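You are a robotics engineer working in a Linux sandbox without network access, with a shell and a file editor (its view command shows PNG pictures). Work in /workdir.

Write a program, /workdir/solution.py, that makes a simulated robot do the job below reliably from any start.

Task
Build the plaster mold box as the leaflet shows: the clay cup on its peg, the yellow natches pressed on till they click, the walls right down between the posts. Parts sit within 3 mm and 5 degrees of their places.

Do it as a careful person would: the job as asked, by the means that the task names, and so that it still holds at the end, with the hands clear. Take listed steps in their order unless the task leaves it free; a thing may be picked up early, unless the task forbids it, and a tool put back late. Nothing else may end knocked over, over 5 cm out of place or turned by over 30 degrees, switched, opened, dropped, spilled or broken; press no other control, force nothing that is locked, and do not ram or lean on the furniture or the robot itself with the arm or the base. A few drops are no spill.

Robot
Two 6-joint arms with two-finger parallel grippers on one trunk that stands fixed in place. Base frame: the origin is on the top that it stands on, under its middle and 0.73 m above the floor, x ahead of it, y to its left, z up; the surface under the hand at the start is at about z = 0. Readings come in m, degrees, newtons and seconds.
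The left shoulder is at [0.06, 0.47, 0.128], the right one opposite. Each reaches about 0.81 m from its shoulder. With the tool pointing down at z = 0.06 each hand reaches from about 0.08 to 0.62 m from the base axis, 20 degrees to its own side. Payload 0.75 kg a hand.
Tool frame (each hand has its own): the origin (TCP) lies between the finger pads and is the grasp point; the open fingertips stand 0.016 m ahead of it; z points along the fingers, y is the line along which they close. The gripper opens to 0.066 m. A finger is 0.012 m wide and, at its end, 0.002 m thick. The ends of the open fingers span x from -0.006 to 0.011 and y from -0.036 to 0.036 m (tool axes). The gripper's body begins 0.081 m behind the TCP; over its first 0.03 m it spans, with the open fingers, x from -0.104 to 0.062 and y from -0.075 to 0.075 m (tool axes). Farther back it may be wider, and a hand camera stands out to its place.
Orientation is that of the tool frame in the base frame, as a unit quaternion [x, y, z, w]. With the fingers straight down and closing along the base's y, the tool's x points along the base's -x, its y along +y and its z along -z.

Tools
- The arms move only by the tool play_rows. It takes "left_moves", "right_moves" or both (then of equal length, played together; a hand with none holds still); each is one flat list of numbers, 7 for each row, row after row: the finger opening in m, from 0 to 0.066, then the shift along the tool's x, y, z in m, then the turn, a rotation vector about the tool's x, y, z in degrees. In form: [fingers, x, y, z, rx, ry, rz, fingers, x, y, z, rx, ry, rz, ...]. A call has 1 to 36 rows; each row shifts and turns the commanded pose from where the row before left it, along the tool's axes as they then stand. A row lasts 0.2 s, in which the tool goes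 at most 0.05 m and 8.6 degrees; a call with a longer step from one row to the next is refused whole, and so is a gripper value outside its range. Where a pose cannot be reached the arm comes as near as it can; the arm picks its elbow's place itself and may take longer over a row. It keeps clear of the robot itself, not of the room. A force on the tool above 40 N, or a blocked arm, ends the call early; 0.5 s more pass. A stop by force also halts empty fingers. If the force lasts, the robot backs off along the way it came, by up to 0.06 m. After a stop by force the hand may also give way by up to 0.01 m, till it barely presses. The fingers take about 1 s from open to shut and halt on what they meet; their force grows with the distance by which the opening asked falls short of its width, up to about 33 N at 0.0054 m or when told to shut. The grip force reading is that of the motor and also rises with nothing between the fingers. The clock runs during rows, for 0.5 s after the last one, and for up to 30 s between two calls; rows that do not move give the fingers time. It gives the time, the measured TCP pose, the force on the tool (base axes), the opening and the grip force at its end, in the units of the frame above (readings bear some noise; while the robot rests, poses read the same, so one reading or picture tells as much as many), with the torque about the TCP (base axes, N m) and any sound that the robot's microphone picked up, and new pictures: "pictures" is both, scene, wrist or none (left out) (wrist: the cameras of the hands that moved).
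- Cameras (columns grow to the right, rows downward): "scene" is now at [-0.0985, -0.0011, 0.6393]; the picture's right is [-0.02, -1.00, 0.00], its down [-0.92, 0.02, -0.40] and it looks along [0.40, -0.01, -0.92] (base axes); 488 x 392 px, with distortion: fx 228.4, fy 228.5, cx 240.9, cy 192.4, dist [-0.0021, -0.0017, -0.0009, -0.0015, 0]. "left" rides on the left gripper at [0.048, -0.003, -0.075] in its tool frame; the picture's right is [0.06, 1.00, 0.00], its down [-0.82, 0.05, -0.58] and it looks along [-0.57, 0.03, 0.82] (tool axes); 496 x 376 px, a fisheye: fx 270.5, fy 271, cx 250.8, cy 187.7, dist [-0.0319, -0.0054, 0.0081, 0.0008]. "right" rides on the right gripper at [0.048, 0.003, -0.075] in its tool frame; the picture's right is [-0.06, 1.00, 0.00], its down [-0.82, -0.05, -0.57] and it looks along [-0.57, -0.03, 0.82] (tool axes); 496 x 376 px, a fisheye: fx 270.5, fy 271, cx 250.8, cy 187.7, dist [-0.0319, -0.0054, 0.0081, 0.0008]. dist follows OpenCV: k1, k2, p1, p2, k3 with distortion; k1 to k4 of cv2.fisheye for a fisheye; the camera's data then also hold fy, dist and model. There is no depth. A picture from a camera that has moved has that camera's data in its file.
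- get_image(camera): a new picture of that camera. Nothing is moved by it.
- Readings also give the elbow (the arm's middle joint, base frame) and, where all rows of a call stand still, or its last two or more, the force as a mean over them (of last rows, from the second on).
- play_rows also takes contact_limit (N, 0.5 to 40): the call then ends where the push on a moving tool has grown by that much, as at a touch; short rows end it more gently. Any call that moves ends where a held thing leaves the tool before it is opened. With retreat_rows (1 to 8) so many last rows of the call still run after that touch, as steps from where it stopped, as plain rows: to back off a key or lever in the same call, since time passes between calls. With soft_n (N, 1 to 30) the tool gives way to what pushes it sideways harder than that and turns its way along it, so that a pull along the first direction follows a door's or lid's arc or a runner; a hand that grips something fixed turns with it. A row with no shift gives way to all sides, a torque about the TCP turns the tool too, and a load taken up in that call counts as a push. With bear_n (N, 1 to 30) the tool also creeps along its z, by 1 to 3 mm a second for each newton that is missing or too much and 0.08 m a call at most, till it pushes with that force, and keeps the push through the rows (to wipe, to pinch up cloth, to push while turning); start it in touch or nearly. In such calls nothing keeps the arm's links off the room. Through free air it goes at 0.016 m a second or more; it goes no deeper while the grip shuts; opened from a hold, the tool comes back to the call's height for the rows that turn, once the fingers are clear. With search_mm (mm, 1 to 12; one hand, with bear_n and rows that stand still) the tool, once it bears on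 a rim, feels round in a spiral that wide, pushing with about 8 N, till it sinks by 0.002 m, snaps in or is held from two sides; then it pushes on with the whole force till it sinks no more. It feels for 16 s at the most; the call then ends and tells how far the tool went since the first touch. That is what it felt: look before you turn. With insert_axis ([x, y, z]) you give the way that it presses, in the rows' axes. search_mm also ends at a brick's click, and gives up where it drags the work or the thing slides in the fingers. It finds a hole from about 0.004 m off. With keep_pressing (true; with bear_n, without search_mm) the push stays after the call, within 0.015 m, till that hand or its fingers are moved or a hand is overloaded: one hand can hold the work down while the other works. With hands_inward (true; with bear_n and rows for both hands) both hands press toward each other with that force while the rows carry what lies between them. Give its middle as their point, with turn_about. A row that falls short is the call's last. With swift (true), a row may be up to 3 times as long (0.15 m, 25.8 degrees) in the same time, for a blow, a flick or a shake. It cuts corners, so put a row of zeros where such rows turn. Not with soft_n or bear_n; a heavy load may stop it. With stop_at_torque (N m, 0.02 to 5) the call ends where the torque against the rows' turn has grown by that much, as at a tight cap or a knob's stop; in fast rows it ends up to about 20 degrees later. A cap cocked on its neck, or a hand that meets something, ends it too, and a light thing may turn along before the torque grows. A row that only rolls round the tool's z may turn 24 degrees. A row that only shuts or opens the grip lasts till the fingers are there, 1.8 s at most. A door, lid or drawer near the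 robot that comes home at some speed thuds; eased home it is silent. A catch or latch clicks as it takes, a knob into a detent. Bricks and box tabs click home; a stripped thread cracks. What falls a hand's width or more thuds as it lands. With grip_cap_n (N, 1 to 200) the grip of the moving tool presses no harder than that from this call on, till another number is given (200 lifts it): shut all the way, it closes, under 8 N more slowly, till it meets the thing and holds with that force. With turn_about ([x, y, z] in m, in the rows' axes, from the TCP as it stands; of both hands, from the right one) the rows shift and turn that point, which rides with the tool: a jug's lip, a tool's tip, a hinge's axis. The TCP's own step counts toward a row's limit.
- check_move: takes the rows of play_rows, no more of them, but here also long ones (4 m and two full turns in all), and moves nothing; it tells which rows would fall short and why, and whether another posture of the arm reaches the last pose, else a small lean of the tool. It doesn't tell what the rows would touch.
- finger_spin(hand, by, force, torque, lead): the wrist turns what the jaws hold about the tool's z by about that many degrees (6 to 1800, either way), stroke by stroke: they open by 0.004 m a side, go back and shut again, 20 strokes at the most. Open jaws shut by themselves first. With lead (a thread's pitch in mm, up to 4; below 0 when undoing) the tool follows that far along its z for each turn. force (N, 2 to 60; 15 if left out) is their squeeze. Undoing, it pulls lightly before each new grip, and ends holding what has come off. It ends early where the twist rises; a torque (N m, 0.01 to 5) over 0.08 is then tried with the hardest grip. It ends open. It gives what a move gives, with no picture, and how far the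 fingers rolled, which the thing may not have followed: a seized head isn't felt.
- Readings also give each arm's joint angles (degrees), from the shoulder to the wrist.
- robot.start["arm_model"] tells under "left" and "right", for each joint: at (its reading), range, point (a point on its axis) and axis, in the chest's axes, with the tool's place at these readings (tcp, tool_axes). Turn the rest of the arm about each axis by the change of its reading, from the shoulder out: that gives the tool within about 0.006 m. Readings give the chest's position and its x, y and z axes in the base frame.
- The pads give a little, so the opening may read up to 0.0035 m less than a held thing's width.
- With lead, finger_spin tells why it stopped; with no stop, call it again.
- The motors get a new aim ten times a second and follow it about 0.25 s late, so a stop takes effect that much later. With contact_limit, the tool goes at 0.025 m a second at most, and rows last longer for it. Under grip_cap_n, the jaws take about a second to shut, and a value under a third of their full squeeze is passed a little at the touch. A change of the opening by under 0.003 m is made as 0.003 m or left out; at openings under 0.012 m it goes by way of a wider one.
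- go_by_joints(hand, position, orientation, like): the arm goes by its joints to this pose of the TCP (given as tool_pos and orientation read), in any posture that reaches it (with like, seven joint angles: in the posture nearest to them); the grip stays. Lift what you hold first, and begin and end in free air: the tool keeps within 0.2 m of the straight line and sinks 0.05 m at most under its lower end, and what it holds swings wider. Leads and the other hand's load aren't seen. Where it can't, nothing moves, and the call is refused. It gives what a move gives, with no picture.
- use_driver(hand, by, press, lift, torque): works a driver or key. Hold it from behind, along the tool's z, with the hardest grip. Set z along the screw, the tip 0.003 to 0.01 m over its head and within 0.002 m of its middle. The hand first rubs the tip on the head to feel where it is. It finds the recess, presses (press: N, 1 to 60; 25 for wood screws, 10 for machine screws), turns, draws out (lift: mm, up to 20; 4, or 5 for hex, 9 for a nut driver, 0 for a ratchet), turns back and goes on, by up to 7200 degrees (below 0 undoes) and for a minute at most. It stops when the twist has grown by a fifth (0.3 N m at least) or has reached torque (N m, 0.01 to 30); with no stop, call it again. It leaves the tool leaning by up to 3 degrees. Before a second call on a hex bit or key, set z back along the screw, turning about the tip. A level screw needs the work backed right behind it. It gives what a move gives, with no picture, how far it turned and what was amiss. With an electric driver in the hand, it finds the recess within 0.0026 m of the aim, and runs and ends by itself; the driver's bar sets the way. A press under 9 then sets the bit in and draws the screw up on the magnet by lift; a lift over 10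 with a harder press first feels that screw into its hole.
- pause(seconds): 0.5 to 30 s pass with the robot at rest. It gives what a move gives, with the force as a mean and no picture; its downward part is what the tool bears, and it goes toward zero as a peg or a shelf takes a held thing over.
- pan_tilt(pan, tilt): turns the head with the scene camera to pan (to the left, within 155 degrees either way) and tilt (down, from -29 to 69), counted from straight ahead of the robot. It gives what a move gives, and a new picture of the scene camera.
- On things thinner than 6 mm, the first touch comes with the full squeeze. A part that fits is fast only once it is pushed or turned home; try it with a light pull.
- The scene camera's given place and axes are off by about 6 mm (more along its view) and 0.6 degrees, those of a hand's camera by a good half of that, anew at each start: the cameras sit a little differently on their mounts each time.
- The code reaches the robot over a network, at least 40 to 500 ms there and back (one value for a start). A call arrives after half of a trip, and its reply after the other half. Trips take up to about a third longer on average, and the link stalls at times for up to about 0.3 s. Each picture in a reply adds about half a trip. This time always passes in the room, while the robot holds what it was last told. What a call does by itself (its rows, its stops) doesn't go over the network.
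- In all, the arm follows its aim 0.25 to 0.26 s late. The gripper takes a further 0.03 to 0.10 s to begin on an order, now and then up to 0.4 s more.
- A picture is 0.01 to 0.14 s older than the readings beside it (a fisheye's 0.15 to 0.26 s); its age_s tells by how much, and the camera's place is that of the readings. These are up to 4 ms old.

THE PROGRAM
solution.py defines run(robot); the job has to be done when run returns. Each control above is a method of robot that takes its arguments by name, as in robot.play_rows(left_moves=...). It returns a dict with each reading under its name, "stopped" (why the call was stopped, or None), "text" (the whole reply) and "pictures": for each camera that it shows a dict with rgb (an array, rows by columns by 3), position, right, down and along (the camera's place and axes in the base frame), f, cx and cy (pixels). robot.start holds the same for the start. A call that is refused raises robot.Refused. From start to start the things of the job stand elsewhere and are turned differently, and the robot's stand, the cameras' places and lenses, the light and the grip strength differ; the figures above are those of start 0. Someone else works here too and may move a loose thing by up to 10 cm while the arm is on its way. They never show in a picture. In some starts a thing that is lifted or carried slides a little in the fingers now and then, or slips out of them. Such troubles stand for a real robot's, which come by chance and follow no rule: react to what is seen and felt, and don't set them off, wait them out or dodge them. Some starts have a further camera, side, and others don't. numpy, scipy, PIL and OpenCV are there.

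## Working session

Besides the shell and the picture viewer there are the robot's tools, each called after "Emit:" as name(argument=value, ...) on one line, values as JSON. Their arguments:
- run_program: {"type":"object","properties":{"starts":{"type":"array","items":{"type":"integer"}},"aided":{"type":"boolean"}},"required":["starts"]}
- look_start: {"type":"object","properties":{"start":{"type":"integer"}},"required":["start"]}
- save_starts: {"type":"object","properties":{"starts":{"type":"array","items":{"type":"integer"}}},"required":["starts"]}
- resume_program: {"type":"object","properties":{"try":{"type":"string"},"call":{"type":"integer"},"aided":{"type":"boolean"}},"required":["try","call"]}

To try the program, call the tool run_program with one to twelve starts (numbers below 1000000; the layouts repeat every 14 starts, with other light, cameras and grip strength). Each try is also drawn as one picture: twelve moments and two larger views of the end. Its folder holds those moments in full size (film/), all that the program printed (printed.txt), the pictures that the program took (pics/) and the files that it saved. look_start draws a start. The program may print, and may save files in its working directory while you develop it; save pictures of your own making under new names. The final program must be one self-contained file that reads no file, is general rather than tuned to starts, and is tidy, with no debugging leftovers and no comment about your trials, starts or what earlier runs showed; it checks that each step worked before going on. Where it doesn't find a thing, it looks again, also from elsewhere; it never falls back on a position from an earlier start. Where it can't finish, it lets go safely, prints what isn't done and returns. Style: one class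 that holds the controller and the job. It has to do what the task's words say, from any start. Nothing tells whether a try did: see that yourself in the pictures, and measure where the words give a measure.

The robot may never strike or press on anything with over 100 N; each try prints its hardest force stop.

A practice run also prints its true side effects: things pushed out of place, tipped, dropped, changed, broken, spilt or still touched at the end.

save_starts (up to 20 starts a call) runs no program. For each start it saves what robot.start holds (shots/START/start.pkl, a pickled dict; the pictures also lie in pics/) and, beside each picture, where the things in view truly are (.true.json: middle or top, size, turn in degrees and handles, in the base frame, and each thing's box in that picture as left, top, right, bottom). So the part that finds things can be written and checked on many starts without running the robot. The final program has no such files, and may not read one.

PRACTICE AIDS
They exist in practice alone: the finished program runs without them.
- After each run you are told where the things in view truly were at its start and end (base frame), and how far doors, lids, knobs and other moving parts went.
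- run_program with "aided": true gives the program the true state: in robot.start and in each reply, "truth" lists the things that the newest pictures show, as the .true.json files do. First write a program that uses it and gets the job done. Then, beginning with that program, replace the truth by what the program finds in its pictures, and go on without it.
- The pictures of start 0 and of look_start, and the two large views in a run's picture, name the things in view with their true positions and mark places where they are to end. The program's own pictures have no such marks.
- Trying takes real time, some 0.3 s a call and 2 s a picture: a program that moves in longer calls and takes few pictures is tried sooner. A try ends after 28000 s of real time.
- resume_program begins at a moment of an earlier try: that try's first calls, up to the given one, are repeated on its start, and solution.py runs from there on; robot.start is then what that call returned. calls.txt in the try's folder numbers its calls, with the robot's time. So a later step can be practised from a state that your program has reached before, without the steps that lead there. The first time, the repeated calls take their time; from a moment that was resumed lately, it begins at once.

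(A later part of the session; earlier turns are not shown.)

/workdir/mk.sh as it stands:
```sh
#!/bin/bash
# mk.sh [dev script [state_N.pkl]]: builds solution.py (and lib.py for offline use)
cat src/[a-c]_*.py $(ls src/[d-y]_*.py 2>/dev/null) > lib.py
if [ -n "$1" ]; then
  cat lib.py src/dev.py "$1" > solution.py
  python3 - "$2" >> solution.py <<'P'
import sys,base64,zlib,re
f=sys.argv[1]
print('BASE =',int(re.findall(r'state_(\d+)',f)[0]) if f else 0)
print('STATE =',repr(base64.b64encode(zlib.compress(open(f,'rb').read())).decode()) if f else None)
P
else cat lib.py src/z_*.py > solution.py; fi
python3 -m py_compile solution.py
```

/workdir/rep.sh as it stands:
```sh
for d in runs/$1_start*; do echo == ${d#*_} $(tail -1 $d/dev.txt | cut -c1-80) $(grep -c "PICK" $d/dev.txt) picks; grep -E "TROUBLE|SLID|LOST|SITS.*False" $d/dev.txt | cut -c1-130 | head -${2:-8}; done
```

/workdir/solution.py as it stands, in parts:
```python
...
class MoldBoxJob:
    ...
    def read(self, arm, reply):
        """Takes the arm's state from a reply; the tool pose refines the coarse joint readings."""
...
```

Emit:
run_program(starts=[59,60,61,62,63,64,65,66,67,68,69,70], aided=true)

```text
start 59: the program ran to its end; ended at 820 s after 341 calls; force stops 0; side effects: none; picture: runs/035_start59/film.png
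truly, at the start (base frame, m): clay cup model middle [0.006, 0.148, 0.027], turned -65.0 degrees; corner post middle [0.254, 0.15, 0.049], turned -59.0 degrees; corner post middle [0.201, 0.142, 0.049], turned -55.0 degrees; corner post middle [0.247, 0.33, 0.049], turned -91.0 degrees; corner post middle [0.33, 0.337, 0.049], turned -84.0 degrees; cottle wall middle [0.089, -0.189, 0.05], turned 10.0 degrees; cottle wall middle [0.097, -0.235, 0.05], turned 10.0 degrees; cottle wall middle [0.105, -0.28, 0.05], turned 10.0 degrees; cottle wall middle [0.113, -0.325, 0.05], turned 10.0 degrees; yellow natch middle [0.027, 0.213, 0.01], turned 81.0 degrees; yellow natch middle [0.044, 0.298, 0.01], turned 59.0 degrees; yellow natch middle [0.195, 0.426, 0.01], turned 103.0 degrees; totem leaflet middle [0.275, -0.751, 0.133], turned 0.0 degrees; glaze jar middle [0.645, -0.72, 0.053], turned 14.0 degrees; wall rack middle [0.101, -0.257, 0.012], turned -80.0 degrees
truly, at the end (base frame, m): clay cup model middle [0.174, -0.017, 0.055], turned -5.0 degrees; corner post middle [0.244, 0.053, 0.059], turned -90.0 degrees; corner post middle [0.104, -0.087, 0.059], turned 180.0 degrees; corner post middle [0.244, -0.087, 0.059], turned -180.0 degrees; corner post middle [0.104, 0.053, 0.059], turned 180.0 degrees; cottle wall middle [0.173, 0.052, 0.066], turned 180.0 degrees; cottle wall middle [0.103, -0.017, 0.066], turned 90.0 degrees; cottle wall middle [0.244, -0.017, 0.066], turned 90.0 degrees; cottle wall middle [0.173, -0.088, 0.066], turned 180.0 degrees; yellow natch middle [0.21, -0.053, 0.038], turned 145.0 degrees; yellow natch middle [0.21, 0.019, 0.038], turned -166.0 degrees; yellow natch middle [0.138, 0.019, 0.038], turned -92.0 degrees; wall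 rack middle [0.101, -0.257, 0.012], turned -80.0 degrees; mold board middle [0.174, -0.017, 0.02], turned -90.0 degrees; mold box leaflet middle [0.417, 0.012, 0.133], turned -94.0 degrees; totem leaflet middle [0.275, -0.751, 0.133], turned 0.0 degrees
The mold box is built.

start 60: the program ran to its end; ended at 888 s after 383 calls; force stops 0; side effects: none; picture: runs/035_start60/film.png
truly, at the start (base frame, m): clay cup model middle [0.055, 0.137, 0.027], turned -109.0 degrees; corner post middle [0.179, 0.212, 0.049], turned -65.0 degrees; corner post middle [0.205, 0.152, 0.049], turned -81.0 degrees; corner post middle [0.116, 0.306, 0.049], turned -104.0 degrees; corner post middle [0.246, 0.282, 0.049], turned -65.0 degrees; cottle wall middle [0.187, -0.224, 0.05], turned 31.0 degrees; cottle wall middle [0.211, -0.263, 0.05], turned 31.0 degrees; cottle wall middle [0.234, -0.303, 0.05], turned 31.0 degrees; cottle wall middle [0.258, -0.342, 0.05], turned 31.0 degrees; yellow natch middle [0.031, 0.297, 0.01], turned 59.0 degrees; yellow natch middle [0.024, 0.218, 0.01], turned 62.0 degrees; yellow natch middle [-0.022, 0.32, 0.01], turned 73.0 degrees; mold box leaflet middle [0.441, -0.067, 0.133], turned -90.0 degrees; mold board middle [0.174, -0.017, 0.02], turned -90.0 degrees; wall rack middle [0.223, -0.283, 0.012], turned -59.0 degrees; kit box leaflet middle [0.648, 0.033, 0.133], turned 90.0 degrees
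truly, at the end (base frame, m): clay cup model middle [0.174, -0.016, 0.055], turned -109.0 degrees; corner post middle [0.244, -0.087, 0.059], turned -90.0 degrees; corner post middle [0.104, -0.087, 0.059], turned -90.0 degrees; corner post middle [0.104, 0.053, 0.059], turned -90.0 degrees; corner post middle [0.244, 0.054, 0.059], turned -90.0 degrees; cottle wall middle [0.174, 0.054, 0.066], turned -180.0 degrees; cottle wall middle [0.104, -0.017, 0.066], turned 90.0 degrees; cottle wall middle [0.244, -0.017, 0.066], turned 90.0 degrees; cottle wall middle [0.174, -0.087, 0.066], turned 0.0 degrees; yellow natch middle [0.138, 0.019, 0.038], turned -45.0 degrees; yellow natch middle [0.21, 0.019, 0.038], turned -150.0 degrees; yellow natch middle [0.21, -0.053, 0.038], turned 150.0 degrees; wall rack middle [0.223, -0.283, 0.012], turned -59.0 degrees; mold box leaflet middle [0.441, -0.067, 0.133], turned -90.0 degrees; mold board middle [0.174, -0.017, 0.02], turned -90.0 degrees; totem leaflet middle [0.275, -0.751, 0.133], turned 0.0 degrees
The mold box is built.

start 61: the program ran to its end; ended at 1050 s after 391 calls; force stops 0; side effects: none; picture: runs/035_start61/film.png
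truly, at the start (base frame, m): clay cup model middle [0.042, 0.198, 0.027], turned -104.0 degrees; corner post middle [0.133, 0.134, 0.049], turned -120.0 degrees; corner post middle [0.184, 0.188, 0.049], turned -102.0 degrees; corner post middle [0.292, 0.205, 0.049], turned -52.0 degrees; corner post middle [0.35, 0.37, 0.049], turned -70.0 degrees; cottle wall middle [0.083, -0.185, 0.05], turned -15.0 degrees; cottle wall middle [0.071, -0.23, 0.05], turned -15.0 degrees; cottle wall middle [0.059, -0.274, 0.05], turned -15.0 degrees; cottle wall middle [0.047, -0.319, 0.05], turned -15.0 degrees; yellow natch middle [0.012, 0.261, 0.01], turned 65.0 degrees; yellow natch middle [-0.014, 0.334, 0.01], turned 107.0 degrees; yellow natch middle [0.202, 0.367, 0.01], turned 62.0 degrees; totem leaflet middle [0.275, -0.751, 0.133], turned 0.0 degrees; glaze jar middle [0.645, -0.72, 0.053], turned 14.0 degrees; mold box leaflet middle [0.397, -0.05, 0.133], turned -91.0 degrees; wall rack middle [0.065, -0.252, 0.012], turned -105.0 degrees
truly, at the end (base frame, m): clay cup model middle [0.174, -0.018, 0.055], turned -70.0 degrees; corner post middle [0.104, -0.087, 0.059], turned -89.0 degrees; corner post middle [0.104, 0.053, 0.059], turned -90.0 degrees; corner post middle [0.244, 0.053, 0.059], turned 180.0 degrees; corner post middle [0.244, -0.087, 0.059], turned 179.0 degrees; cottle wall middle [0.173, 0.053, 0.066], turned 0.0 degrees; cottle wall middle [0.244, -0.017, 0.066], turned -89.0 degrees; cottle wall middle [0.104, -0.017, 0.066], turned -90.0 degrees; cottle wall middle [0.174, -0.087, 0.066], turned 0.0 degrees; yellow natch middle [0.21, -0.053, 0.038], turned 120.0 degrees; yellow natch middle [0.21, 0.019, 0.038], turned -89.0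 degrees; yellow natch middle [0.138, 0.019, 0.038], turned -120.0 degrees; wall rack middle [0.065, -0.252, 0.012], turned -105.0 degrees; mold box leaflet middle [0.397, -0.05, 0.133], turned -91.0 degrees; mold board middle [0.174, -0.017, 0.02], turned -90.0 degrees; totem leaflet middle [0.275, -0.751, 0.133], turned 0.0 degrees
Another attempt at the far right post: the post is not between the fingers.
Another attempt at the near left post: the left arm was stopped on its way.
Another attempt at the near left post: no post was ready to be taken.
The mold box is built.

start 62: the program ran to its end; ended at 884 s after 344 calls; force stops 0; side effects: none; picture: runs/035_start62/film.png
truly, at the start (base frame, m): clay cup model middle [0.07, 0.225, 0.027], turned -112.0 degrees; corner post middle [0.154, 0.172, 0.049], turned -122.0 degrees; corner post middle [0.229, 0.257, 0.049], turned -124.0 degrees; corner post middle [0.209, 0.393, 0.049], turned -107.0 degrees; corner post middle [0.36, 0.312, 0.049], turned -85.0 degrees; cottle wall middle [0.155, -0.22, 0.05], turned 16.0 degrees; cottle wall middle [0.168, -0.265, 0.05], turned 16.0 degrees; cottle wall middle [0.181, -0.309, 0.05], turned 16.0 degrees; cottle wall middle [0.194, -0.353, 0.05], turned 16.0 degrees; yellow natch middle [-0.004, 0.32, 0.01], turned 91.0 degrees; yellow natch middle [-0.006, 0.362, 0.01], turned 92.0 degrees; yellow natch middle [0.172, 0.342, 0.01], turned 122.0 degrees; totem leaflet middle [0.275, -0.701, 0.133], turned 0.0 degrees; wall rack middle [0.175, -0.287, 0.012], turned -74.0 degrees; glaze jar middle [0.645, -0.67, 0.053], turned 14.0 degrees; glaze jar middle [0.76, -0.655, 0.053], turned 0.0 degrees
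truly, at the end (base frame, m): clay cup model middle [0.174, 0.034, 0.055], turned -97.0 degrees; corner post middle [0.244, 0.103, 0.059], turned 179.0 degrees; corner post middle [0.244, -0.037, 0.059], turned 180.0 degrees; corner post middle [0.104, -0.037, 0.059], turned -90.0 degrees; corner post middle [0.104, 0.103, 0.059], turned 90.0 degrees; cottle wall middle [0.174, 0.103, 0.066], turned 179.0 degrees; cottle wall middle [0.243, 0.033, 0.066], turned 90.0 degrees; cottle wall middle [0.174, -0.037, 0.066], turned 0.0 degrees; cottle wall middle [0.105, 0.034, 0.066], turned 90.0 degrees; yellow natch middle [0.21, -0.003, 0.038], turned -171.0 degrees; yellow natch middle [0.138, 0.069, 0.038], turned 26.0 degrees; yellow natch middle [0.21, 0.069, 0.038], turned 90.0 degrees; wall rack middle [0.175, -0.287, 0.012], turned -73.0 degrees; totem leaflet middle [0.275, -0.701, 0.133], turned 0.0 degrees; mold board middle [0.174, 0.033, 0.02], turned -90.0 degrees; mold box leaflet middle [0.439, -0.033, 0.133], turned -90.0 degrees
The mold box is built.

start 63: the program ran to its end; ended at 1073 s after 392 calls; force stops 0; side effects: none; picture: runs/035_start63/film.png
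truly, at the start (base frame, m): clay cup model middle [0.013, 0.114, 0.027], turned -115.0 degrees; corner post middle [0.19, 0.125, 0.049], turned -66.0 degrees; corner post middle [0.278, 0.267, 0.049], turned -124.0 degrees; corner post middle [0.124, 0.307, 0.049], turned -105.0 degrees; corner post middle [0.332, 0.306, 0.049], turned -51.0 degrees; cottle wall middle [0.182, -0.2, 0.05], turned -11.0 degrees; cottle wall middle [0.173, -0.245, 0.05], turned -11.0 degrees; cottle wall middle [0.164, -0.29, 0.05], turned -11.0 degrees; cottle wall middle [0.155, -0.335, 0.05], turned -11.0 degrees; yellow natch middle [0.126, 0.152, 0.01], turned 99.0 degrees; yellow natch middle [0.076, 0.337, 0.01], turned 123.0 degrees; yellow natch middle [0.029, 0.273, 0.01], turned 126.0 degrees; totem leaflet middle [0.275, -0.751, 0.133], turned 0.0 degrees; wall rack middle [0.168, -0.267, 0.012], turned -101.0 degrees; glaze jar middle [0.645, -0.72, 0.053], turned 14.0 degrees; mold box leaflet middle [0.431, -0.106, 0.133], turned -90.0 degrees
truly, at the end (base frame, m): clay cup model middle [0.174, -0.016, 0.055], turned 54.0 degrees; corner post middle [0.244, -0.087, 0.059], turned -91.0 degrees; corner post middle [0.104, 0.053, 0.059], turned 180.0 degrees; corner post middle [0.104, -0.087, 0.059], turned -90.0 degrees; corner post middle [0.244, 0.053, 0.059], turned 0.0 degrees; cottle wall middle [0.175, 0.053, 0.066], turned 180.0 degrees; cottle wall middle [0.244, -0.017, 0.066], turned 90.0 degrees; cottle wall middle [0.103, -0.016, 0.066], turned 90.0 degrees; cottle wall middle [0.173, -0.087, 0.066], turned 180.0 degrees; yellow natch middle [0.138, 0.019, 0.038], turned 63.0 degrees; yellow natch middle [0.21, -0.053, 0.038], turned -177.0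 degrees; wall rack middle [0.168, -0.268, 0.012], turned -101.0 degrees; mold box leaflet middle [0.431, -0.106, 0.133], turned -90.0 degrees; mold board middle [0.174, -0.017, 0.02], turned -90.0 degrees; totem leaflet middle [0.275, -0.751, 0.133], turned 0.0 degrees
Another attempt at the natch 3: no natch was ready to be taken.
The mold box is built.

start 64: the program ran to its end; ended at 928 s after 344 calls; force stops 0; side effects: none; picture: runs/035_start64/film.png
truly, at the start (base frame, m): clay cup model middle [0.037, 0.226, 0.027], turned -59.0 degrees; corner post middle [0.169, 0.169, 0.049], turned -99.0 degrees; corner post middle [0.313, 0.29, 0.049], turned -100.0 degrees; corner post middle [0.236, 0.32, 0.049], turned -99.0 degrees; corner post middle [0.284, 0.406, 0.049], turned -52.0 degrees; cottle wall middle [0.206, -0.211, 0.05], turned -20.0 degrees; cottle wall middle [0.191, -0.254, 0.05], turned -20.0 degrees; cottle wall middle [0.175, -0.298, 0.05], turned -20.0 degrees; cottle wall middle [0.159, -0.341, 0.05], turned -20.0 degrees; yellow natch middle [0.169, 0.217, 0.01], turned 76.0 degrees; yellow natch middle [0.06, 0.293, 0.01], turned 93.0 degrees; yellow natch middle [0.032, 0.347, 0.01], turned 68.0 degrees; totem leaflet middle [0.275, -0.701, 0.133], turned 0.0 degrees; wall rack middle [0.183, -0.276, 0.012], turned -110.0 degrees; glaze jar middle [0.645, -0.67, 0.053], turned 14.0 degrees; glaze jar middle [0.76, -0.655, 0.053], turned 0.0 degrees
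truly, at the end (base frame, m): clay cup model middle [0.174, 0.034, 0.055], turned -43.0 degrees; corner post middle [0.245, -0.036, 0.059], turned -90.0 degrees; corner post middle [0.104, 0.103, 0.059], turned -90.0 degrees; corner post middle [0.105, -0.037, 0.059], turned -89.0 degrees; corner post middle [0.244, 0.104, 0.059], turned -90.0 degrees; cottle wall middle [0.245, 0.035, 0.066], turned 90.0 degrees; cottle wall middle [0.173, 0.103, 0.066], turned -180.0 degrees; cottle wall middle [0.104, 0.033, 0.066], turned 90.0 degrees; cottle wall middle [0.175, -0.036, 0.066], turned -180.0 degrees; yellow natch middle [0.21, 0.07, 0.038], turned 16.0 degrees; yellow natch middle [0.21, -0.002, 0.038], turned 139.0 degrees; yellow natch middle [0.138, 0.069, 0.038], turned -39.0 degrees; wall rack middle [0.183, -0.276, 0.012], turned -110.0 degrees; totem leaflet middle [0.275, -0.701, 0.133], turned 0.0 degrees; mold board middle [0.174, 0.033, 0.02], turned -90.0 degrees; mold box leaflet middle [0.41, -0.023, 0.133], turned -94.0 degrees
The mold box is built.

start 65: the program ran to its end; ended at 902 s after 345 calls; force stops 0; side effects: none; picture: runs/035_start65/film.png
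truly, at the start (base frame, m): clay cup model middle [0.142, 0.244, 0.027], turned -82.0 degrees; corner post middle [0.155, 0.125, 0.049], turned -89.0 degrees; corner post middle [0.368, 0.153, 0.049], turned -108.0 degrees; corner post middle [0.244, 0.332, 0.049], turned -89.0 degrees; corner post middle [0.347, 0.253, 0.049], turned -66.0 degrees; cottle wall middle [0.239, -0.221, 0.05], turned -3.0 degrees; cottle wall middle [0.236, -0.267, 0.05], turned -3.0 degrees; cottle wall middle [0.234, -0.313, 0.05], turned -3.0 degrees; cottle wall middle [0.231, -0.359, 0.05], turned -3.0 degrees; yellow natch middle [0.015, 0.292, 0.01], turned 114.0 degrees; yellow natch middle [0.181, 0.362, 0.01], turned 83.0 degrees; yellow natch middle [0.124, 0.35, 0.01], turned 113.0 degrees; mold board middle [0.174, -0.017, 0.02], turned -90.0 degrees; mold box leaflet middle [0.432, -0.146, 0.133], turned -89.0 degrees; wall rack middle [0.235, -0.29, 0.012], turned -93.0 degrees; kit box leaflet middle [0.648, 0.033, 0.133], turned 90.0 degrees
truly, at the end (base frame, m): clay cup model middle [0.174, -0.017, 0.055], turned -86.0 degrees; corner post middle [0.244, -0.087, 0.059], turned -90.0 degrees; corner post middle [0.104, 0.053, 0.059], turned 179.0 degrees; corner post middle [0.104, -0.087, 0.059], turned -180.0 degrees; corner post middle [0.244, 0.053, 0.059], turned -90.0 degrees; cottle wall middle [0.243, -0.017, 0.066], turned 90.0 degrees; cottle wall middle [0.173, -0.087, 0.066], turned 0.0 degrees; cottle wall middle [0.103, -0.017, 0.066], turned 90.0 degrees; cottle wall middle [0.173, 0.053, 0.066], turned -180.0 degrees; yellow natch middle [0.21, -0.053, 0.038], turned 177.0 degrees; yellow natch middle [0.21, 0.019, 0.038], turned 176.0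 degrees; yellow natch middle [0.138, 0.019, 0.038], turned -43.0 degrees; wall rack middle [0.235, -0.29, 0.012], turned -93.0 degrees; mold box leaflet middle [0.432, -0.146, 0.133], turned -89.0 degrees; mold board middle [0.174, -0.017, 0.02], turned -90.0 degrees; totem leaflet middle [0.275, -0.751, 0.133], turned 0.0 degrees
The mold box is built.

start 66: the program ran to its end; ended at 864 s after 332 calls; force stops 0; side effects: none; picture: runs/035_start66/film.png
truly, at the start (base frame, m): clay cup model middle [0.04, 0.186, 0.027], turned -59.0 degrees; corner post middle [0.201, 0.159, 0.049], turned -84.0 degrees; corner post middle [0.314, 0.199, 0.049], turned -121.0 degrees; corner post middle [0.258, 0.309, 0.049], turned -53.0 degrees; corner post middle [0.197, 0.35, 0.049], turned -106.0 degrees; cottle wall middle [0.134, -0.216, 0.05], turned 32.0 degrees; cottle wall middle [0.158, -0.255, 0.05], turned 32.0 degrees; cottle wall middle [0.183, -0.294, 0.05], turned 32.0 degrees; cottle wall middle [0.207, -0.333, 0.05], turned 32.0 degrees; yellow natch middle [0.159, 0.209, 0.01], turned 103.0 degrees; yellow natch middle [0.089, 0.298, 0.01], turned 96.0 degrees; yellow natch middle [0.175, 0.302, 0.01], turned 91.0 degrees; totem leaflet middle [0.275, -0.751, 0.133], turned 0.0 degrees; wall rack middle [0.171, -0.274, 0.012], turned -58.0 degrees; glaze jar middle [0.645, -0.72, 0.053], turned 14.0 degrees; mold box leaflet middle [0.404, -0.1, 0.133], turned -95.0 degrees
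truly, at the end (base frame, m): clay cup model middle [0.174, -0.016, 0.055], turned -44.0 degrees; corner post middle [0.244, -0.087, 0.059], turned -90.0 degrees; corner post middle [0.104, 0.054, 0.059], turned -90.0 degrees; corner post middle [0.104, -0.087, 0.059], turned -89.0 degrees; corner post middle [0.244, 0.053, 0.059], turned -180.0 degrees; cottle wall middle [0.244, -0.016, 0.066], turned 90.0 degrees; cottle wall middle [0.173, 0.053, 0.066], turned 180.0 degrees; cottle wall middle [0.174, -0.087, 0.066], turned 0.0 degrees; cottle wall middle [0.103, -0.017, 0.066], turned 90.0 degrees; yellow natch middle [0.21, -0.053, 0.038], turned 121.0 degrees; yellow natch middle [0.138, 0.019, 0.038], turned 1.0 degrees; wall rack middle [0.171, -0.274, 0.012], turned -58.0 degrees; mold box leaflet middle [0.404, -0.1, 0.133], turned -95.0 degrees; mold board middle [0.174, -0.017, 0.02], turned -90.0 degrees; totem leaflet middle [0.275, -0.751, 0.133], turned 0.0 degrees
The mold box is built.

start 67: the program ran to its end; ended at 822 s after 332 calls; force stops 0; side effects: none; picture: runs/035_start67/film.png
truly, at the start (base frame, m): clay cup model middle [0.036, 0.144, 0.027], turned -97.0 degrees; corner post middle [0.185, 0.131, 0.049], turned -112.0 degrees; corner post middle [0.364, 0.219, 0.049], turned -112.0 degrees; corner post middle [0.178, 0.347, 0.049], turned -102.0 degrees; corner post middle [0.287, 0.408, 0.049], turned -119.0 degrees; cottle wall middle [0.093, -0.187, 0.05], turned 21.0 degrees; cottle wall middle [0.11, -0.23, 0.05], turned 21.0 degrees; cottle wall middle [0.126, -0.273, 0.05], turned 21.0 degrees; cottle wall middle [0.143, -0.316, 0.05], turned 21.0 degrees; yellow natch middle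 [0.118, 0.313, 0.01], turned 64.0 degrees; yellow natch middle [0.015, 0.264, 0.01], turned 93.0 degrees; yellow natch middle [0.194, 0.254, 0.01], turned 116.0 degrees; totem leaflet middle [0.275, -0.751, 0.133], turned 0.0 degrees; glaze jar middle [0.645, -0.72, 0.053], turned 14.0 degrees; wall rack middle [0.118, -0.251, 0.012], turned -69.0 degrees; mold box leaflet middle [0.405, -0.069, 0.133], turned -95.0 degrees
truly, at the end (base frame, m): clay cup model middle [0.174, -0.016, 0.055], turned -97.0 degrees; corner post middle [0.244, 0.053, 0.059], turned 180.0 degrees; corner post middle [0.104, 0.053, 0.059], turned -180.0 degrees; corner post middle [0.104, -0.087, 0.059], turned -180.0 degrees; corner post middle [0.244, -0.087, 0.059], turned 180.0 degrees; cottle wall middle [0.244, -0.016, 0.066], turned 90.0 degrees; cottle wall middle [0.174, -0.086, 0.066], turned 0.0 degrees; cottle wall middle [0.104, -0.016, 0.066], turned 90.0 degrees; cottle wall middle [0.174, 0.053, 0.066], turned 179.0 degrees; yellow natch middle [0.138, 0.019, 0.038], turned -59.0 degrees; yellow natch middle [0.21, 0.019, 0.038], turned -119.0 degrees; yellow natch middle [0.21, -0.053, 0.038], turned 129.0 degrees; wall rack middle [0.118, -0.251, 0.012], turned -69.0 degrees; mold box leaflet middle [0.405, -0.069, 0.133], turned -95.0 degrees; mold board middle [0.174, -0.017, 0.02], turned -90.0 degrees; totem leaflet middle [0.275, -0.751, 0.133], turned 0.0 degrees
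The mold box is built.

start 68: the program ran to its end; ended at 861 s after 354 calls; force stops 0; side effects: none; picture: runs/035_start68/film.png
truly, at the start (base frame, m): clay cup model middle [0.13, 0.201, 0.027], turned -102.0 degrees; corner post middle [0.25, 0.209, 0.049], turned -114.0 degrees; corner post middle [0.241, 0.26, 0.049], turned -114.0 degrees; corner post middle [0.213, 0.348, 0.049], turned -96.0 degrees; corner post middle [0.32, 0.43, 0.049], turned -68.0 degrees; cottle wall middle [0.192, -0.214, 0.05], turned -37.0 degrees; cottle wall middle [0.165, -0.251, 0.05], turned -37.0 degrees; cottle wall middle [0.137, -0.287, 0.05], turned -37.0 degrees; cottle wall middle [0.109, -0.324, 0.05], turned -37.0 degrees; yellow natch middle [0.021, 0.199, 0.01], turned 93.0 degrees; yellow natch middle [0.154, 0.345, 0.01], turned 102.0 degrees; yellow natch middle [-0.02, 0.334, 0.01], turned 123.0 degrees; totem leaflet middle [0.275, -0.701, 0.133], turned 0.0 degrees; glaze jar middle [0.645, -0.67, 0.053], turned 14.0 degrees; wall rack middle [0.151, -0.269, 0.012], turned -127.0 degrees; mold box leaflet middle [0.411, 0.106, 0.133], turned -90.0 degrees
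truly, at the end (base frame, m): clay cup model middle [0.173, 0.034, 0.055], turned -101.0 degrees; corner post middle [0.104, 0.103, 0.059], turned -90.0 degrees; corner post middle [0.244, 0.103, 0.059], turned -90.0 degrees; corner post middle [0.104, -0.037, 0.059], turned 0.0 degrees; corner post middle [0.244, -0.037, 0.059], turned 179.0 degrees; cottle wall middle [0.173, 0.103, 0.066], turned -1.0 degrees; cottle wall middle [0.103, 0.034, 0.066], turned 90.0 degrees; cottle wall middle [0.244, 0.034, 0.066], turned -90.0 degrees; cottle wall middle [0.174, -0.037, 0.066], turned 0.0 degrees; yellow natch middle [0.21, 0.069, 0.038], turned -119.0 degrees; yellow natch middle [0.138, 0.069, 0.038], turned -15.0 degrees; yellow natch middle [0.21, -0.003, 0.038], turned -157.0 degrees; wall rack middle [0.15, -0.27, 0.012], turned -127.0 degrees; mold box leaflet middle [0.411, 0.106, 0.133], turned -90.0 degrees; totem leaflet middle [0.275, -0.701, 0.133], turned 0.0 degrees; mold board middle [0.174, 0.033, 0.02], turned -90.0 degrees
Another attempt at the natch 1: the natch is no longer where it was.
The mold box is built.

start 69: the program ran to its end; ended at 1037 s after 350 calls; force stops 0; side effects: none; picture: runs/035_start69/film.png
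truly, at the start (base frame, m): clay cup model middle [-0.001, 0.115, 0.027], turned -79.0 degrees; corner post middle [0.215, 0.138, 0.049], turned -79.0 degrees; corner post middle [0.232, 0.232, 0.049], turned -101.0 degrees; corner post middle [0.295, 0.184, 0.049], turned -73.0 degrees; corner post middle [0.225, 0.318, 0.049], turned -109.0 degrees; cottle wall middle [0.184, -0.212, 0.05], turned 4.0 degrees; cottle wall middle [0.187, -0.258, 0.05], turned 4.0 degrees; cottle wall middle [0.19, -0.303, 0.05], turned 4.0 degrees; cottle wall middle [0.193, -0.349, 0.05], turned 4.0 degrees; yellow natch middle [0.134, 0.234, 0.01], turned 122.0 degrees; yellow natch middle [0.161, 0.297, 0.01], turned 53.0 degrees; yellow natch middle [0.074, 0.336, 0.01], turned 70.0 degrees; mold box leaflet middle [0.42, -0.131, 0.133], turned -90.0 degrees; mold board middle [0.174, -0.017, 0.02], turned -90.0 degrees; wall rack middle [0.189, -0.28, 0.012], turned -86.0 degrees; kit box leaflet middle [0.648, 0.033, 0.133], turned 90.0 degrees
truly, at the end (base frame, m): clay cup model middle [0.174, -0.017, 0.055], turned 145.0 degrees; corner post middle [0.244, -0.087, 0.059], turned -91.0 degrees; corner post middle [0.244, 0.053, 0.059], turned 179.0 degrees; corner post middle [0.104, 0.053, 0.059], turned -90.0 degrees; corner post middle [0.104, -0.087, 0.059], turned -179.0 degrees; cottle wall middle [0.174, -0.086, 0.066], turned 0.0 degrees; cottle wall middle [0.104, -0.016, 0.066], turned 90.0 degrees; cottle wall middle [0.244, -0.016, 0.066], turned 90.0 degrees; cottle wall middle [0.174, 0.054, 0.066], turned -180.0 degrees; yellow natch middle [0.21, -0.053, 0.038], turned 136.0 degrees; yellow natch middle [0.21, 0.019, 0.038], turned 117.0 degrees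; yellow natch middle [0.138, 0.019, 0.038], turned -49.0 degrees; wall rack middle [0.189, -0.28, 0.012], turned -86.0 degrees; mold box leaflet middle [0.42, -0.131, 0.133], turned -90.0 degrees; mold board middle [0.174, -0.017, 0.02], turned -90.0 degrees; totem leaflet middle [0.275, -0.751, 0.133], turned 0.0 degrees
Another attempt at the natch 3: the natch is no longer where it was.
The mold box is built.

start 70: the program ran to its end; ended at 922 s after 356 calls; force stops 0; side effects: none; picture: runs/035_start70/film.png
truly, at the start (base frame, m): clay cup model middle [0.124, 0.169, 0.027], turned -74.0 degrees; corner post middle [0.254, 0.139, 0.049], turned -51.0 degrees; corner post middle [0.203, 0.127, 0.049], turned -87.0 degrees; corner post middle [0.243, 0.249, 0.049], turned -60.0 degrees; corner post middle [0.204, 0.299, 0.049], turned -111.0 degrees; cottle wall middle [0.148, -0.192, 0.05], turned 0.0 degrees; cottle wall middle [0.148, -0.238, 0.05], turned 0.0 degrees; cottle wall middle [0.148, -0.284, 0.05], turned 0.0 degrees; cottle wall middle [0.148, -0.33, 0.05], turned 0.0 degrees; yellow natch middle [0.148, 0.236, 0.01], turned 90.0 degrees; yellow natch middle [0.08, 0.313, 0.01], turned 88.0 degrees; totem leaflet middle [0.275, -0.751, 0.133], turned 0.0 degrees; wall rack middle [0.148, -0.261, 0.012], turned -90.0 degrees; glaze jar middle [0.645, -0.72, 0.053], turned 14.0 degrees; mold box leaflet middle [0.396, -0.089, 0.133], turned -88.0 degrees
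truly, at the end (base frame, m): clay cup model middle [0.174, -0.017, 0.055], turned -74.0 degrees; corner post middle [0.104, 0.053, 0.059], turned -90.0 degrees; corner post middle [0.244, 0.053, 0.059], turned -180.0 degrees; corner post middle [0.104, -0.087, 0.059], turned -90.0 degrees; corner post middle [0.244, -0.087, 0.059], turned -180.0 degrees; cottle wall middle [0.244, -0.016, 0.066], turned 90.0 degrees; cottle wall middle [0.173, 0.053, 0.066], turned -180.0 degrees; cottle wall middle [0.104, -0.017, 0.066], turned 90.0 degrees; cottle wall middle [0.173, -0.087, 0.066], turned 180.0 degrees; yellow natch middle [0.21, -0.053, 0.038], turned 118.0 degrees; yellow natch middle [0.138, 0.019, 0.038], turned -30.0 degrees; wall rack middle [0.148, -0.261, 0.012], turned -90.0 degrees; mold box leaflet middle [0.396, -0.089, 0.133], turned -88.0 degrees; mold board middle [0.174, -0.017, 0.02], turned -90.0 degrees; totem leaflet middle [0.275, -0.751, 0.133], turned 0.0 degrees
The mold box is built.
```

```bash
cd /workdir && bash rep.sh 035 10; for s in 63 66 70; do echo == $s; grep -E "SITS natch|PRESS|snap" runs/035_start$s/dev.txt | cut -c1-170; done
```

```text
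== start59 END 820.1 [] 13 picks
136    hold SLID [ 2.4  0.2 -0.   0.3 -2.5 -0.1] q 0.95* w 0.0236 at [ 0.5 -0.1  5.3  0.7 -2.3 -0.4]  [243, -85, 64, 180.0, 3]
225    hold SLID [ 2.   0.  -2.   0.1 -2.5  0.1] q 0.78 w 0.0048 at   [242, -15, 162, 90.0, 0]
228    hold SLID [-0.9  0.1  1.9  0.   3.  -0. ] q 0.94* w 0.0048 at [-0.4  0.8 85.1  0.2  2.9  0.1]  [243, -15, 150, 90.0, 2]
321    hold SLID [-1.9  0.  -2.4 -0.1  3.2 -0.1] q 1.00 w 0.0048 at   [172, -87, 161, 180.0, 3]
== start60 END 887.6 [] 13 picks
65    hold SLID [-0.  -0.  -2.5 -0.   0.   0. ] q 0.87 w 0.0207 at   [206, -54, 131, 149.0, 0]
152    hold SLID [-0.   0.3 -3.   0.3 -0.   0.1] q 0.94* w 0.0234 at   [241, -88, 170, -89.0, 1]
159    hold SLID [ 2.9  0.6 -0.2  0.7 -2.6 -0.3] q 0.85* w 0.0234 at [ 0.  -0.1  6.9  1.3 -2.3 -0.5]  [243, -85, 66, -90.0, 3]
178    hold SLID [ 0.2  0.4 -3.7  0.5  0.1 -0.1] q 0.94* w 0.0234 at   [101, -86, 175, -90.0, 1]
== start61 END 1049.8 [] 16 picks
43    hold SLID [-0.2 -0.  -3.1  0.   0.5  0. ] q 0.92 w 0.0506 at   [173, -18, 148, -71.0, 1]
125    HOLD LOST w 0.0 [] [226, 250, 12, 150.0, 90]
125 TROUBLE Trouble('the post is not between the fingers') []
149    hold SLID [ 3.1  0.4 -0.1  0.4 -2.8  0. ] q 0.98* w 0.0234 at [ 0.6 -0.2  6.7  0.8 -2.8 -0.5]  [243, -84, 66, -180.0, 3]
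170    hold SLID [ 3.4  0.7  0.1  0.6 -2.6  0. ] q 0.92* w 0.0234 at [ 2.3  0.1  6.1  1.  -2.5 -0. ]  [103, -86, 65, -90.0, 2]
203    hold SLID [ 3.2 -0.4  1.7 -0.2 -1.  -0.2] q 0.63 w 0.0233 at   [227, 249, 12, -22.0, 90]
206 TROUBLE Trouble('the left arm was stopped on its way') ['stopped in row 18 (left hand): the held thing left the tool; the comm
207    HOLD LOST w 0.0 [] [151, 354, 12, -110.0, 90]
233 TROUBLE Trouble('no post was ready to be taken') []
== start62 END 883.7 [] 13 picks
90    hold SLID [ 0.  -0.1 -3.  -0.  -0.   0. ] q 0.88 w 0.0201 at   [210, 69, 134, 90.0, 0]
184    hold SLID [-0.5 -0.2 -2.5 -0.1  0.2 -0. ] q 0.96 w 0.0234 at [ 1.9  2.8 22.6  7.  -6.7  0.3]  [241, 108, 81, -179.0, 10]
255    hold SLID [ 1.2  0.4  2.5 -0.1 -0.6 -0. ] q 1.00 w 0.005 at   [244, 33, 66, 90.0, 0]
== start63 END 1073.2 [] 14 picks
43    hold SLID [-0.1  0.  -3.2  0.   0.3 -0. ] q 0.90 w 0.0502 at   [173, -16, 147, 54.0, 1]
122 TROUBLE Trouble('no natch was ready to be taken') []
223    hold SLID [ 2.6  0.5 -0.   0.4 -2.   0. ] q 0.96* w 0.0234 at [ 1.6 -0.   6.1  0.5 -1.8 -0.2]  [243, 54, 66, 0.0, 1]
237    hold SLID [  1.3  -0.2 -29.2  -0.1  -0.1   0. ] q 0.98* w 0.0234 at   [276, 267, 143, -125.0, 0]
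252    hold SLID [ 3.9  0.6  0.2  0.4 -2.9  0.1] q 0.99 w 0.0234 at [-0.1  0.   5.2  0.6 -2.6 -0.4]  [103, 56, 65, 180.0, 3]
253    hold SLID [ 2.6  0.2 -0.2  0.1 -1.4  0.1] q 0.97* w 0.0234 at [ 1.5  0.4 -1.   0.  -1.4 -0.3]  [104, 54, 59, 180.0, 1]
273    hold SLID [-2.7  0.  -2.6  0.1  4.2  0. ] q 0.97 w 0.0048 at   [243, -16, 160, 90.0, 4]
276    hold SLID [-1.8  0.2 -2.5  0.1  3.2  0. ] q 1.00 w 0.0048 at [-1.9  0.2 81.5 -0.   3.2  0.1]  [244, -18, 147, 90.0, 3]
== start64 END 927.3 [] 13 picks
294    hold SLID [-2.7 -0.  -2.  -0.2  4.   0. ] q 0.84 w 0.0049 at   [175, -297, 160, -20.0, 4]
296    hold SLID [-2.6 -0.2 -1.8 -0.1  4.  -0.2] q 0.97 w 0.0049 at   [104, 32, 158, 90.0, 5]
== start65 END 901.9 [] 13 picks
127    hold SLID [-0.1 -0.3 -3.6 -0.3 -0.  -0.1] q 0.98* w 0.0234 at   [156, 127, 170, -89.0, 1]
137    hold SLID [ 3.6  0.3 -0.2  0.3 -2.7  0.2] q 0.90* w 0.0234 at [ 2.2  0.3  4.1  0.4 -2.4 -0.2]  [243, -85, 63, -90.0, 2]
225    hold SLID [-3.2 -0.1 -2.7  0.1  4.8 -0.1] q 0.62 w 0.0048 at   [232, -361, 159, -3.0, 5]
== start66 END 864.0 [] 13 picks
== start67 END 821.4 [] 13 picks
132    hold SLID [ 3.7  0.9 -0.1  1.  -3.7 -0. ] q 0.90* w 0.0234 at [ 0.9  0.1  4.7  1.3 -3.2 -0.5]  [243, -84, 64, -180.0, 4]
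155    hold SLID [ 3.5  0.4 -0.   0.3 -3.1  0.1] q 0.92* w 0.0234 at [ 1.7 -0.1  6.4  0.4 -2.9 -0.2]  [103, -85, 65, -180.0, 2]
180    hold SLID [ 2.5  0.3  0.1  0.4 -2.4  0.1] q 0.92* w 0.0234 at [ 0.9  0.1  6.6  0.6 -2.2 -0.2]  [243, 55, 66, -180.0, 2]
193    hold SLID [ 2.3 -1.3 -0.6 -0.  -0.6  0.2] q 0.85 w 0.0234 at   [364, 218, 49, -112.0, 0]
== start68 END 860.5 [] 14 picks
57 TROUBLE Trouble('the natch is no longer where it was') []
158    hold SLID [ 4.5  0.3  0.2  0.3 -4.4  0.2] q 0.94* w 0.0237 at [ 1.5 -0.3  6.2  0.6 -4.  -0.3]  [243, -35, 65, -180.0, 3]
316    hold SLID [ 0.3  0.1  2.9 -0.1  0.1 -0. ] q 0.94 w 0.0049 at   [102, 32, 163, 90.0, 0]
319    hold SLID [-0.7 -0.  -2.7  0.   1.4 -0.1] q 0.81 w 0.0049 at [-0.4 -0.1 79.   0.1  1.4 -0. ]  [104, 33, 144, 90.0, 0]
== start69 END 1036.3 [] 14 picks
96 TROUBLE Trouble('the natch is no longer where it was') []
289    hold SLID [-2.  -0.  -1.5  0.1  3.4  0. ] q 1.00 w 0.005 at   [241, -16, 161, 91.0, 3]
== start70 END 922.1 [] 13 picks
240    hold SLID [-2.7  0.  -3.   0.2  4.2 -0.1] q 1.00 w 0.0048 at   [246, -18, 160, 90.0, 4]
265    hold SLID [-1.5 -0.1 -2.1 -0.   2.5  0. ] q 1.00 w 0.0048 at   [172, 53, 162, 180.0, 2]
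== 63
75 SITS natch 1 True [-0.1  0.3  0.  -0.   0.  -0. ] q 1.00 s 1.37 [210, -53, 38, -177.0, 0]
95 SITS natch 2 True [ 0.2  0.3 -1.   0.   0.   0. ] q 1.00 s 1.43 [210, 19, 38, -154.0, 0]
151 SITS natch 3 True [ 0.4 -0.   0.1  0.  -0.  -0. ] q 1.00 s 1.45 [138, 19, 38, 63.0, 0]
390 SITS natch 1 True [-0.4  1.   0.6  0.   0.  -0. ] q 0.97 s 2.57 [210, -53, 38, -177.0, 0]
390 SITS natch 2 True [-0.4 -0.1  2.2  0.   0.  -0. ] q 0.98 s 1.88 [210, 19, 38, -154.0, 0]
390 SITS natch 3 True [ 0.1  0.1  2.4  0.  -0.  -0. ] q 1.00 s 1.82 [138, 19, 38, 63.0, 0]
== 66
69 SITS natch 1 True [-0.1  0.5  0.3 -0.   0.  -0. ] q 0.99 s 1.50 [210, -53, 38, 121.0, 0]
89 SITS natch 2 True [ 0.1  0.1 -0.4  0.  -0.   0. ] q 1.00 s 1.50 [210, 19, 38, -138.0, 0]
112 SITS natch 3 True [ 0.5 -0.2 -0.2  0.   0.   0. ] q 0.99 s 2.00 [138, 19, 38, 1.0, 0]
330 SITS natch 1 True [-0.5  0.6  1.9  0.  -0.   0. ] q 0.99 s 2.57 [210, -53, 38, 121.0, 0]
330 SITS natch 2 True [-0.4 -0.2  2.6  0.   0.   0. ] q 1.00 s 2.07 [210, 19, 38, -138.0, 0]
330 SITS natch 3 True [ 0.4  0.4  2.5  0.  -0.  -0. ] q 1.00 s 1.73 [138, 19, 38, 1.0, 0]
== 70
77 SITS natch 1 True [-0.1  0.3  0.6 -0.   0.  -0. ] q 1.00 s 1.43 [210, -53, 38, 118.0, 0]
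97 SITS natch 2 True [-0.  -0.2 -0.2 -0.  -0.  -0. ] q 1.00 s 1.43 [210, 19, 38, -137.0, 0]
120 SITS natch 3 True [ 0.4 -0.2  0.4 -0.  -0.   0. ] q 1.00 s 1.47 [138, 19, 38, -30.0, 0]
354 SITS natch 1 True [ 0.1  0.7  1.1  0.  -0.  -0. ] q 0.95 s 2.57 [210, -53, 38, 118.0, 0]
354 SITS natch 2 True [-0.2 -0.7  2.8  0.   0.  -0. ] q 1.00 s 2.10 [210, 19, 38, -137.0, 0]
354 SITS natch 3 True [ 0.5 -0.6  3.2  0.  -0.  -0. ] q 1.00 s 1.82 [138, 19, 38, -30.0, 0]
```

```bash
cd /workdir
./mk.sh && awk 'length>120{print FILENAME":"FNR": "length}' src/[a-f]_*.py | wc -l; awk 'length>120{print FILENAME":"FNR": "$0}' src/[a-f]_*.py; python3 -m pyflakes solution.py 2>&1 | head; python3 - <<'E'
import ast,re,collections
s=open('solution.py').read(); t=ast.parse(s)
names=collections.Counter(re.findall(r'[A-Za-z_][A-Za-z_0-9]*',s))
for n in ast.walk(t):
    if isinstance(n,ast.FunctionDef):
        if names[n.name]<2: print('unused def',n.name)
        body=ast.unparse(ast.Module(n.body,[]))
        for a in n.args.args:
            if not re.search(r'\b'+a.arg+r'\b',body): print('unused arg',n.name,a.arg)
        st={x.id for x in ast.walk(n) if isinstance(x,ast.Name) and isinstance(x.ctx,ast.Store)}; ld={x.id for x in ast.walk(n) if isinstance(x,ast.Name) and isinstance(x.ctx,ast.Load)}
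        if st-ld-{'_'}: print('unused local',n.name,st-ld)
        if not ast.get_docstring(n): print('nodoc',n.name,end='; ')
for n in t.body:
    if isinstance(n,ast.Assign):
        for x in ast.walk(n.targets[0]):
            if isinstance(x,ast.Name) and names[x.id]<2: print('unused const',x.id)
E
wc solution.py; cat src/z_run.py
```

```text
22
src/a_head.py:151:     return SimpleNamespace(points=points, tangents=tangents, solids=solids, signal="layers", height=points[:, 2].max(), **more)
src/a_head.py:166:     """The four narrow faces of a plate. A point is on their outline when its face is turned to the eye and the next is not."""
src/a_head.py:195: CUP = lathed([(26.7, 0), (27, 10), (26.2, 20), (25.1, 28), (24.1, 35), (22.6, 40), (17.2, 50), (14.3, 53.5)], (1, -1, 0),
src/a_head.py:206: POST_FACE = np.array([(x * POST_LENGTH / 2, y) for y, xs in [(POST_HALF, (1, -1)), (SLOT_HALF, (-1, 1)), (-SLOT_HALF, (1, -1)),
src/d_parts.py:63:                 return np.concatenate([np.where(strong, ((self.project(view, apply(place, points)) - found) * normals).sum(1), 9)
src/d_parts.py:74:         down, right = (cv2.Sobel(image, cv2.CV_32F, *order, scale=1 / 8).reshape(image.shape) for order in ((0, 1), (1, 0)))
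src/d_parts.py:140:         return [self.laid(kind, spot.place @ standing(0, 0, 0, yaw), tilt) for spot in spots if 0.3 < spot.quality < 0.92
src/d_parts.py:147:         floors, ways = ((0, BOARD_TOP), (self.spot_upright, self.spot_fallen)) if self.retrying else ((0,), (self.spot_upright,))
src/d_parts.py:174:         """The loose parts of that kind that the views bear out. One counts as fallen only if that fits clearly better."""
src/d_parts.py:185:         return [block(part.place @ solid.place, solid.half, solid.rounding) for part in parts for solid in part.kind.body]
src/e_plan.py:13:         _, _, stats, centres = cv2.connectedComponentsWithStats((plan > np.ma.median(plan) / 2).filled(0).astype(np.uint8))
src/e_plan.py:14:         studs = [at for at, area in zip(centres[1:] * cell - 0.055, stats[1:, 4]) if area > 80 and np.hypot(*at) > 0.035]
src/e_plan.py:25:                 (POST, "far right post", shift(a, -a, -SOCKET_DEPTH)), (POST, "near right post", shift(-a, -a, -SOCKET_DEPTH)),
src/e_plan.py:26:                 (POST, "far left post", shift(a, a, -SOCKET_DEPTH)), (POST, "near left post", shift(-a, a, -SOCKET_DEPTH)),
src/e_plan.py:97:         self.leaflet = [block(pose(turn([0, np.radians(20), 0]), (rim, end, 0)) @ shift(0.05, -0.4, 0.14), (0.05, 0.4, 0.14))]
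src/e_plan.py:136:         """The (merit, pose) of each workable way round in which a part looks the same at one of the places, best first."""
src/f_job.py:17:         """Goes straight up till the hand and its load clear all parts, leaning back where the arm is too short for it."""
src/f_job.py:24:             ends = [pose(turn(lean * back) @ tool[:3, :3], tool[:3, 3] + height * UP) for lean in np.radians([0, 5, 10, 20, -10])]
src/f_job.py:62:             model, spread = WALL_EDGE, (0.002, 0.001, 0.002, 0.01, 0.01, 0.01) if resting else (4e-4, 3e-4, 0.002, 0.004, 0.06, 0.004)
src/f_job.py:63:             screens = [block(goal.place @ bar.place, bar.half) for goal in self.goals if goal.kind is POST for bar in POST.solids]
src/f_job.py:187:                             (at(0.006, -0.0015, 6), 0.3 * side - 2.5 * UP, 4), (at(0.01, -0.001, 0), -2.5 * UP, 5)], corner)
src/f_job.py:393:         views = self.look(arm, [(x, y + 0.03, 0.21, -90, 0), (x, y + 0.07, 0.21, -60, -10), (x, y + 0.1, 0.21, -115, 0)])
python3.13: No module named pyflakes
nodoc pose; nodoc shift; nodoc standing; nodoc exp; nodoc log; nodoc inv; nodoc apply; nodoc unit; nodoc yaw_of; nodoc lying; nodoc wrap; nodoc sample; nodoc rectangle; nodoc block; nodoc drum; nodoc run; unused def __init__
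nodoc __init__; nodoc make_arm; nodoc jacobian; nodoc move; nodoc travel; nodoc fingers; nodoc develop; nodoc project; nodoc in_sight; nodoc park; nodoc bodies; nodoc over_board; nodoc put_board; nodoc seated; nodoc sits_right; nodoc arm_for; nodoc mount; nodoc withdraw; nodoc run; nodoc camera; nodoc misfit; nodoc at; nodoc misfit; nodoc misfit; nodoc misfit;  1501  9840 82839 solution.py


def run(robot):
    MoldBoxJob(robot).run()
```

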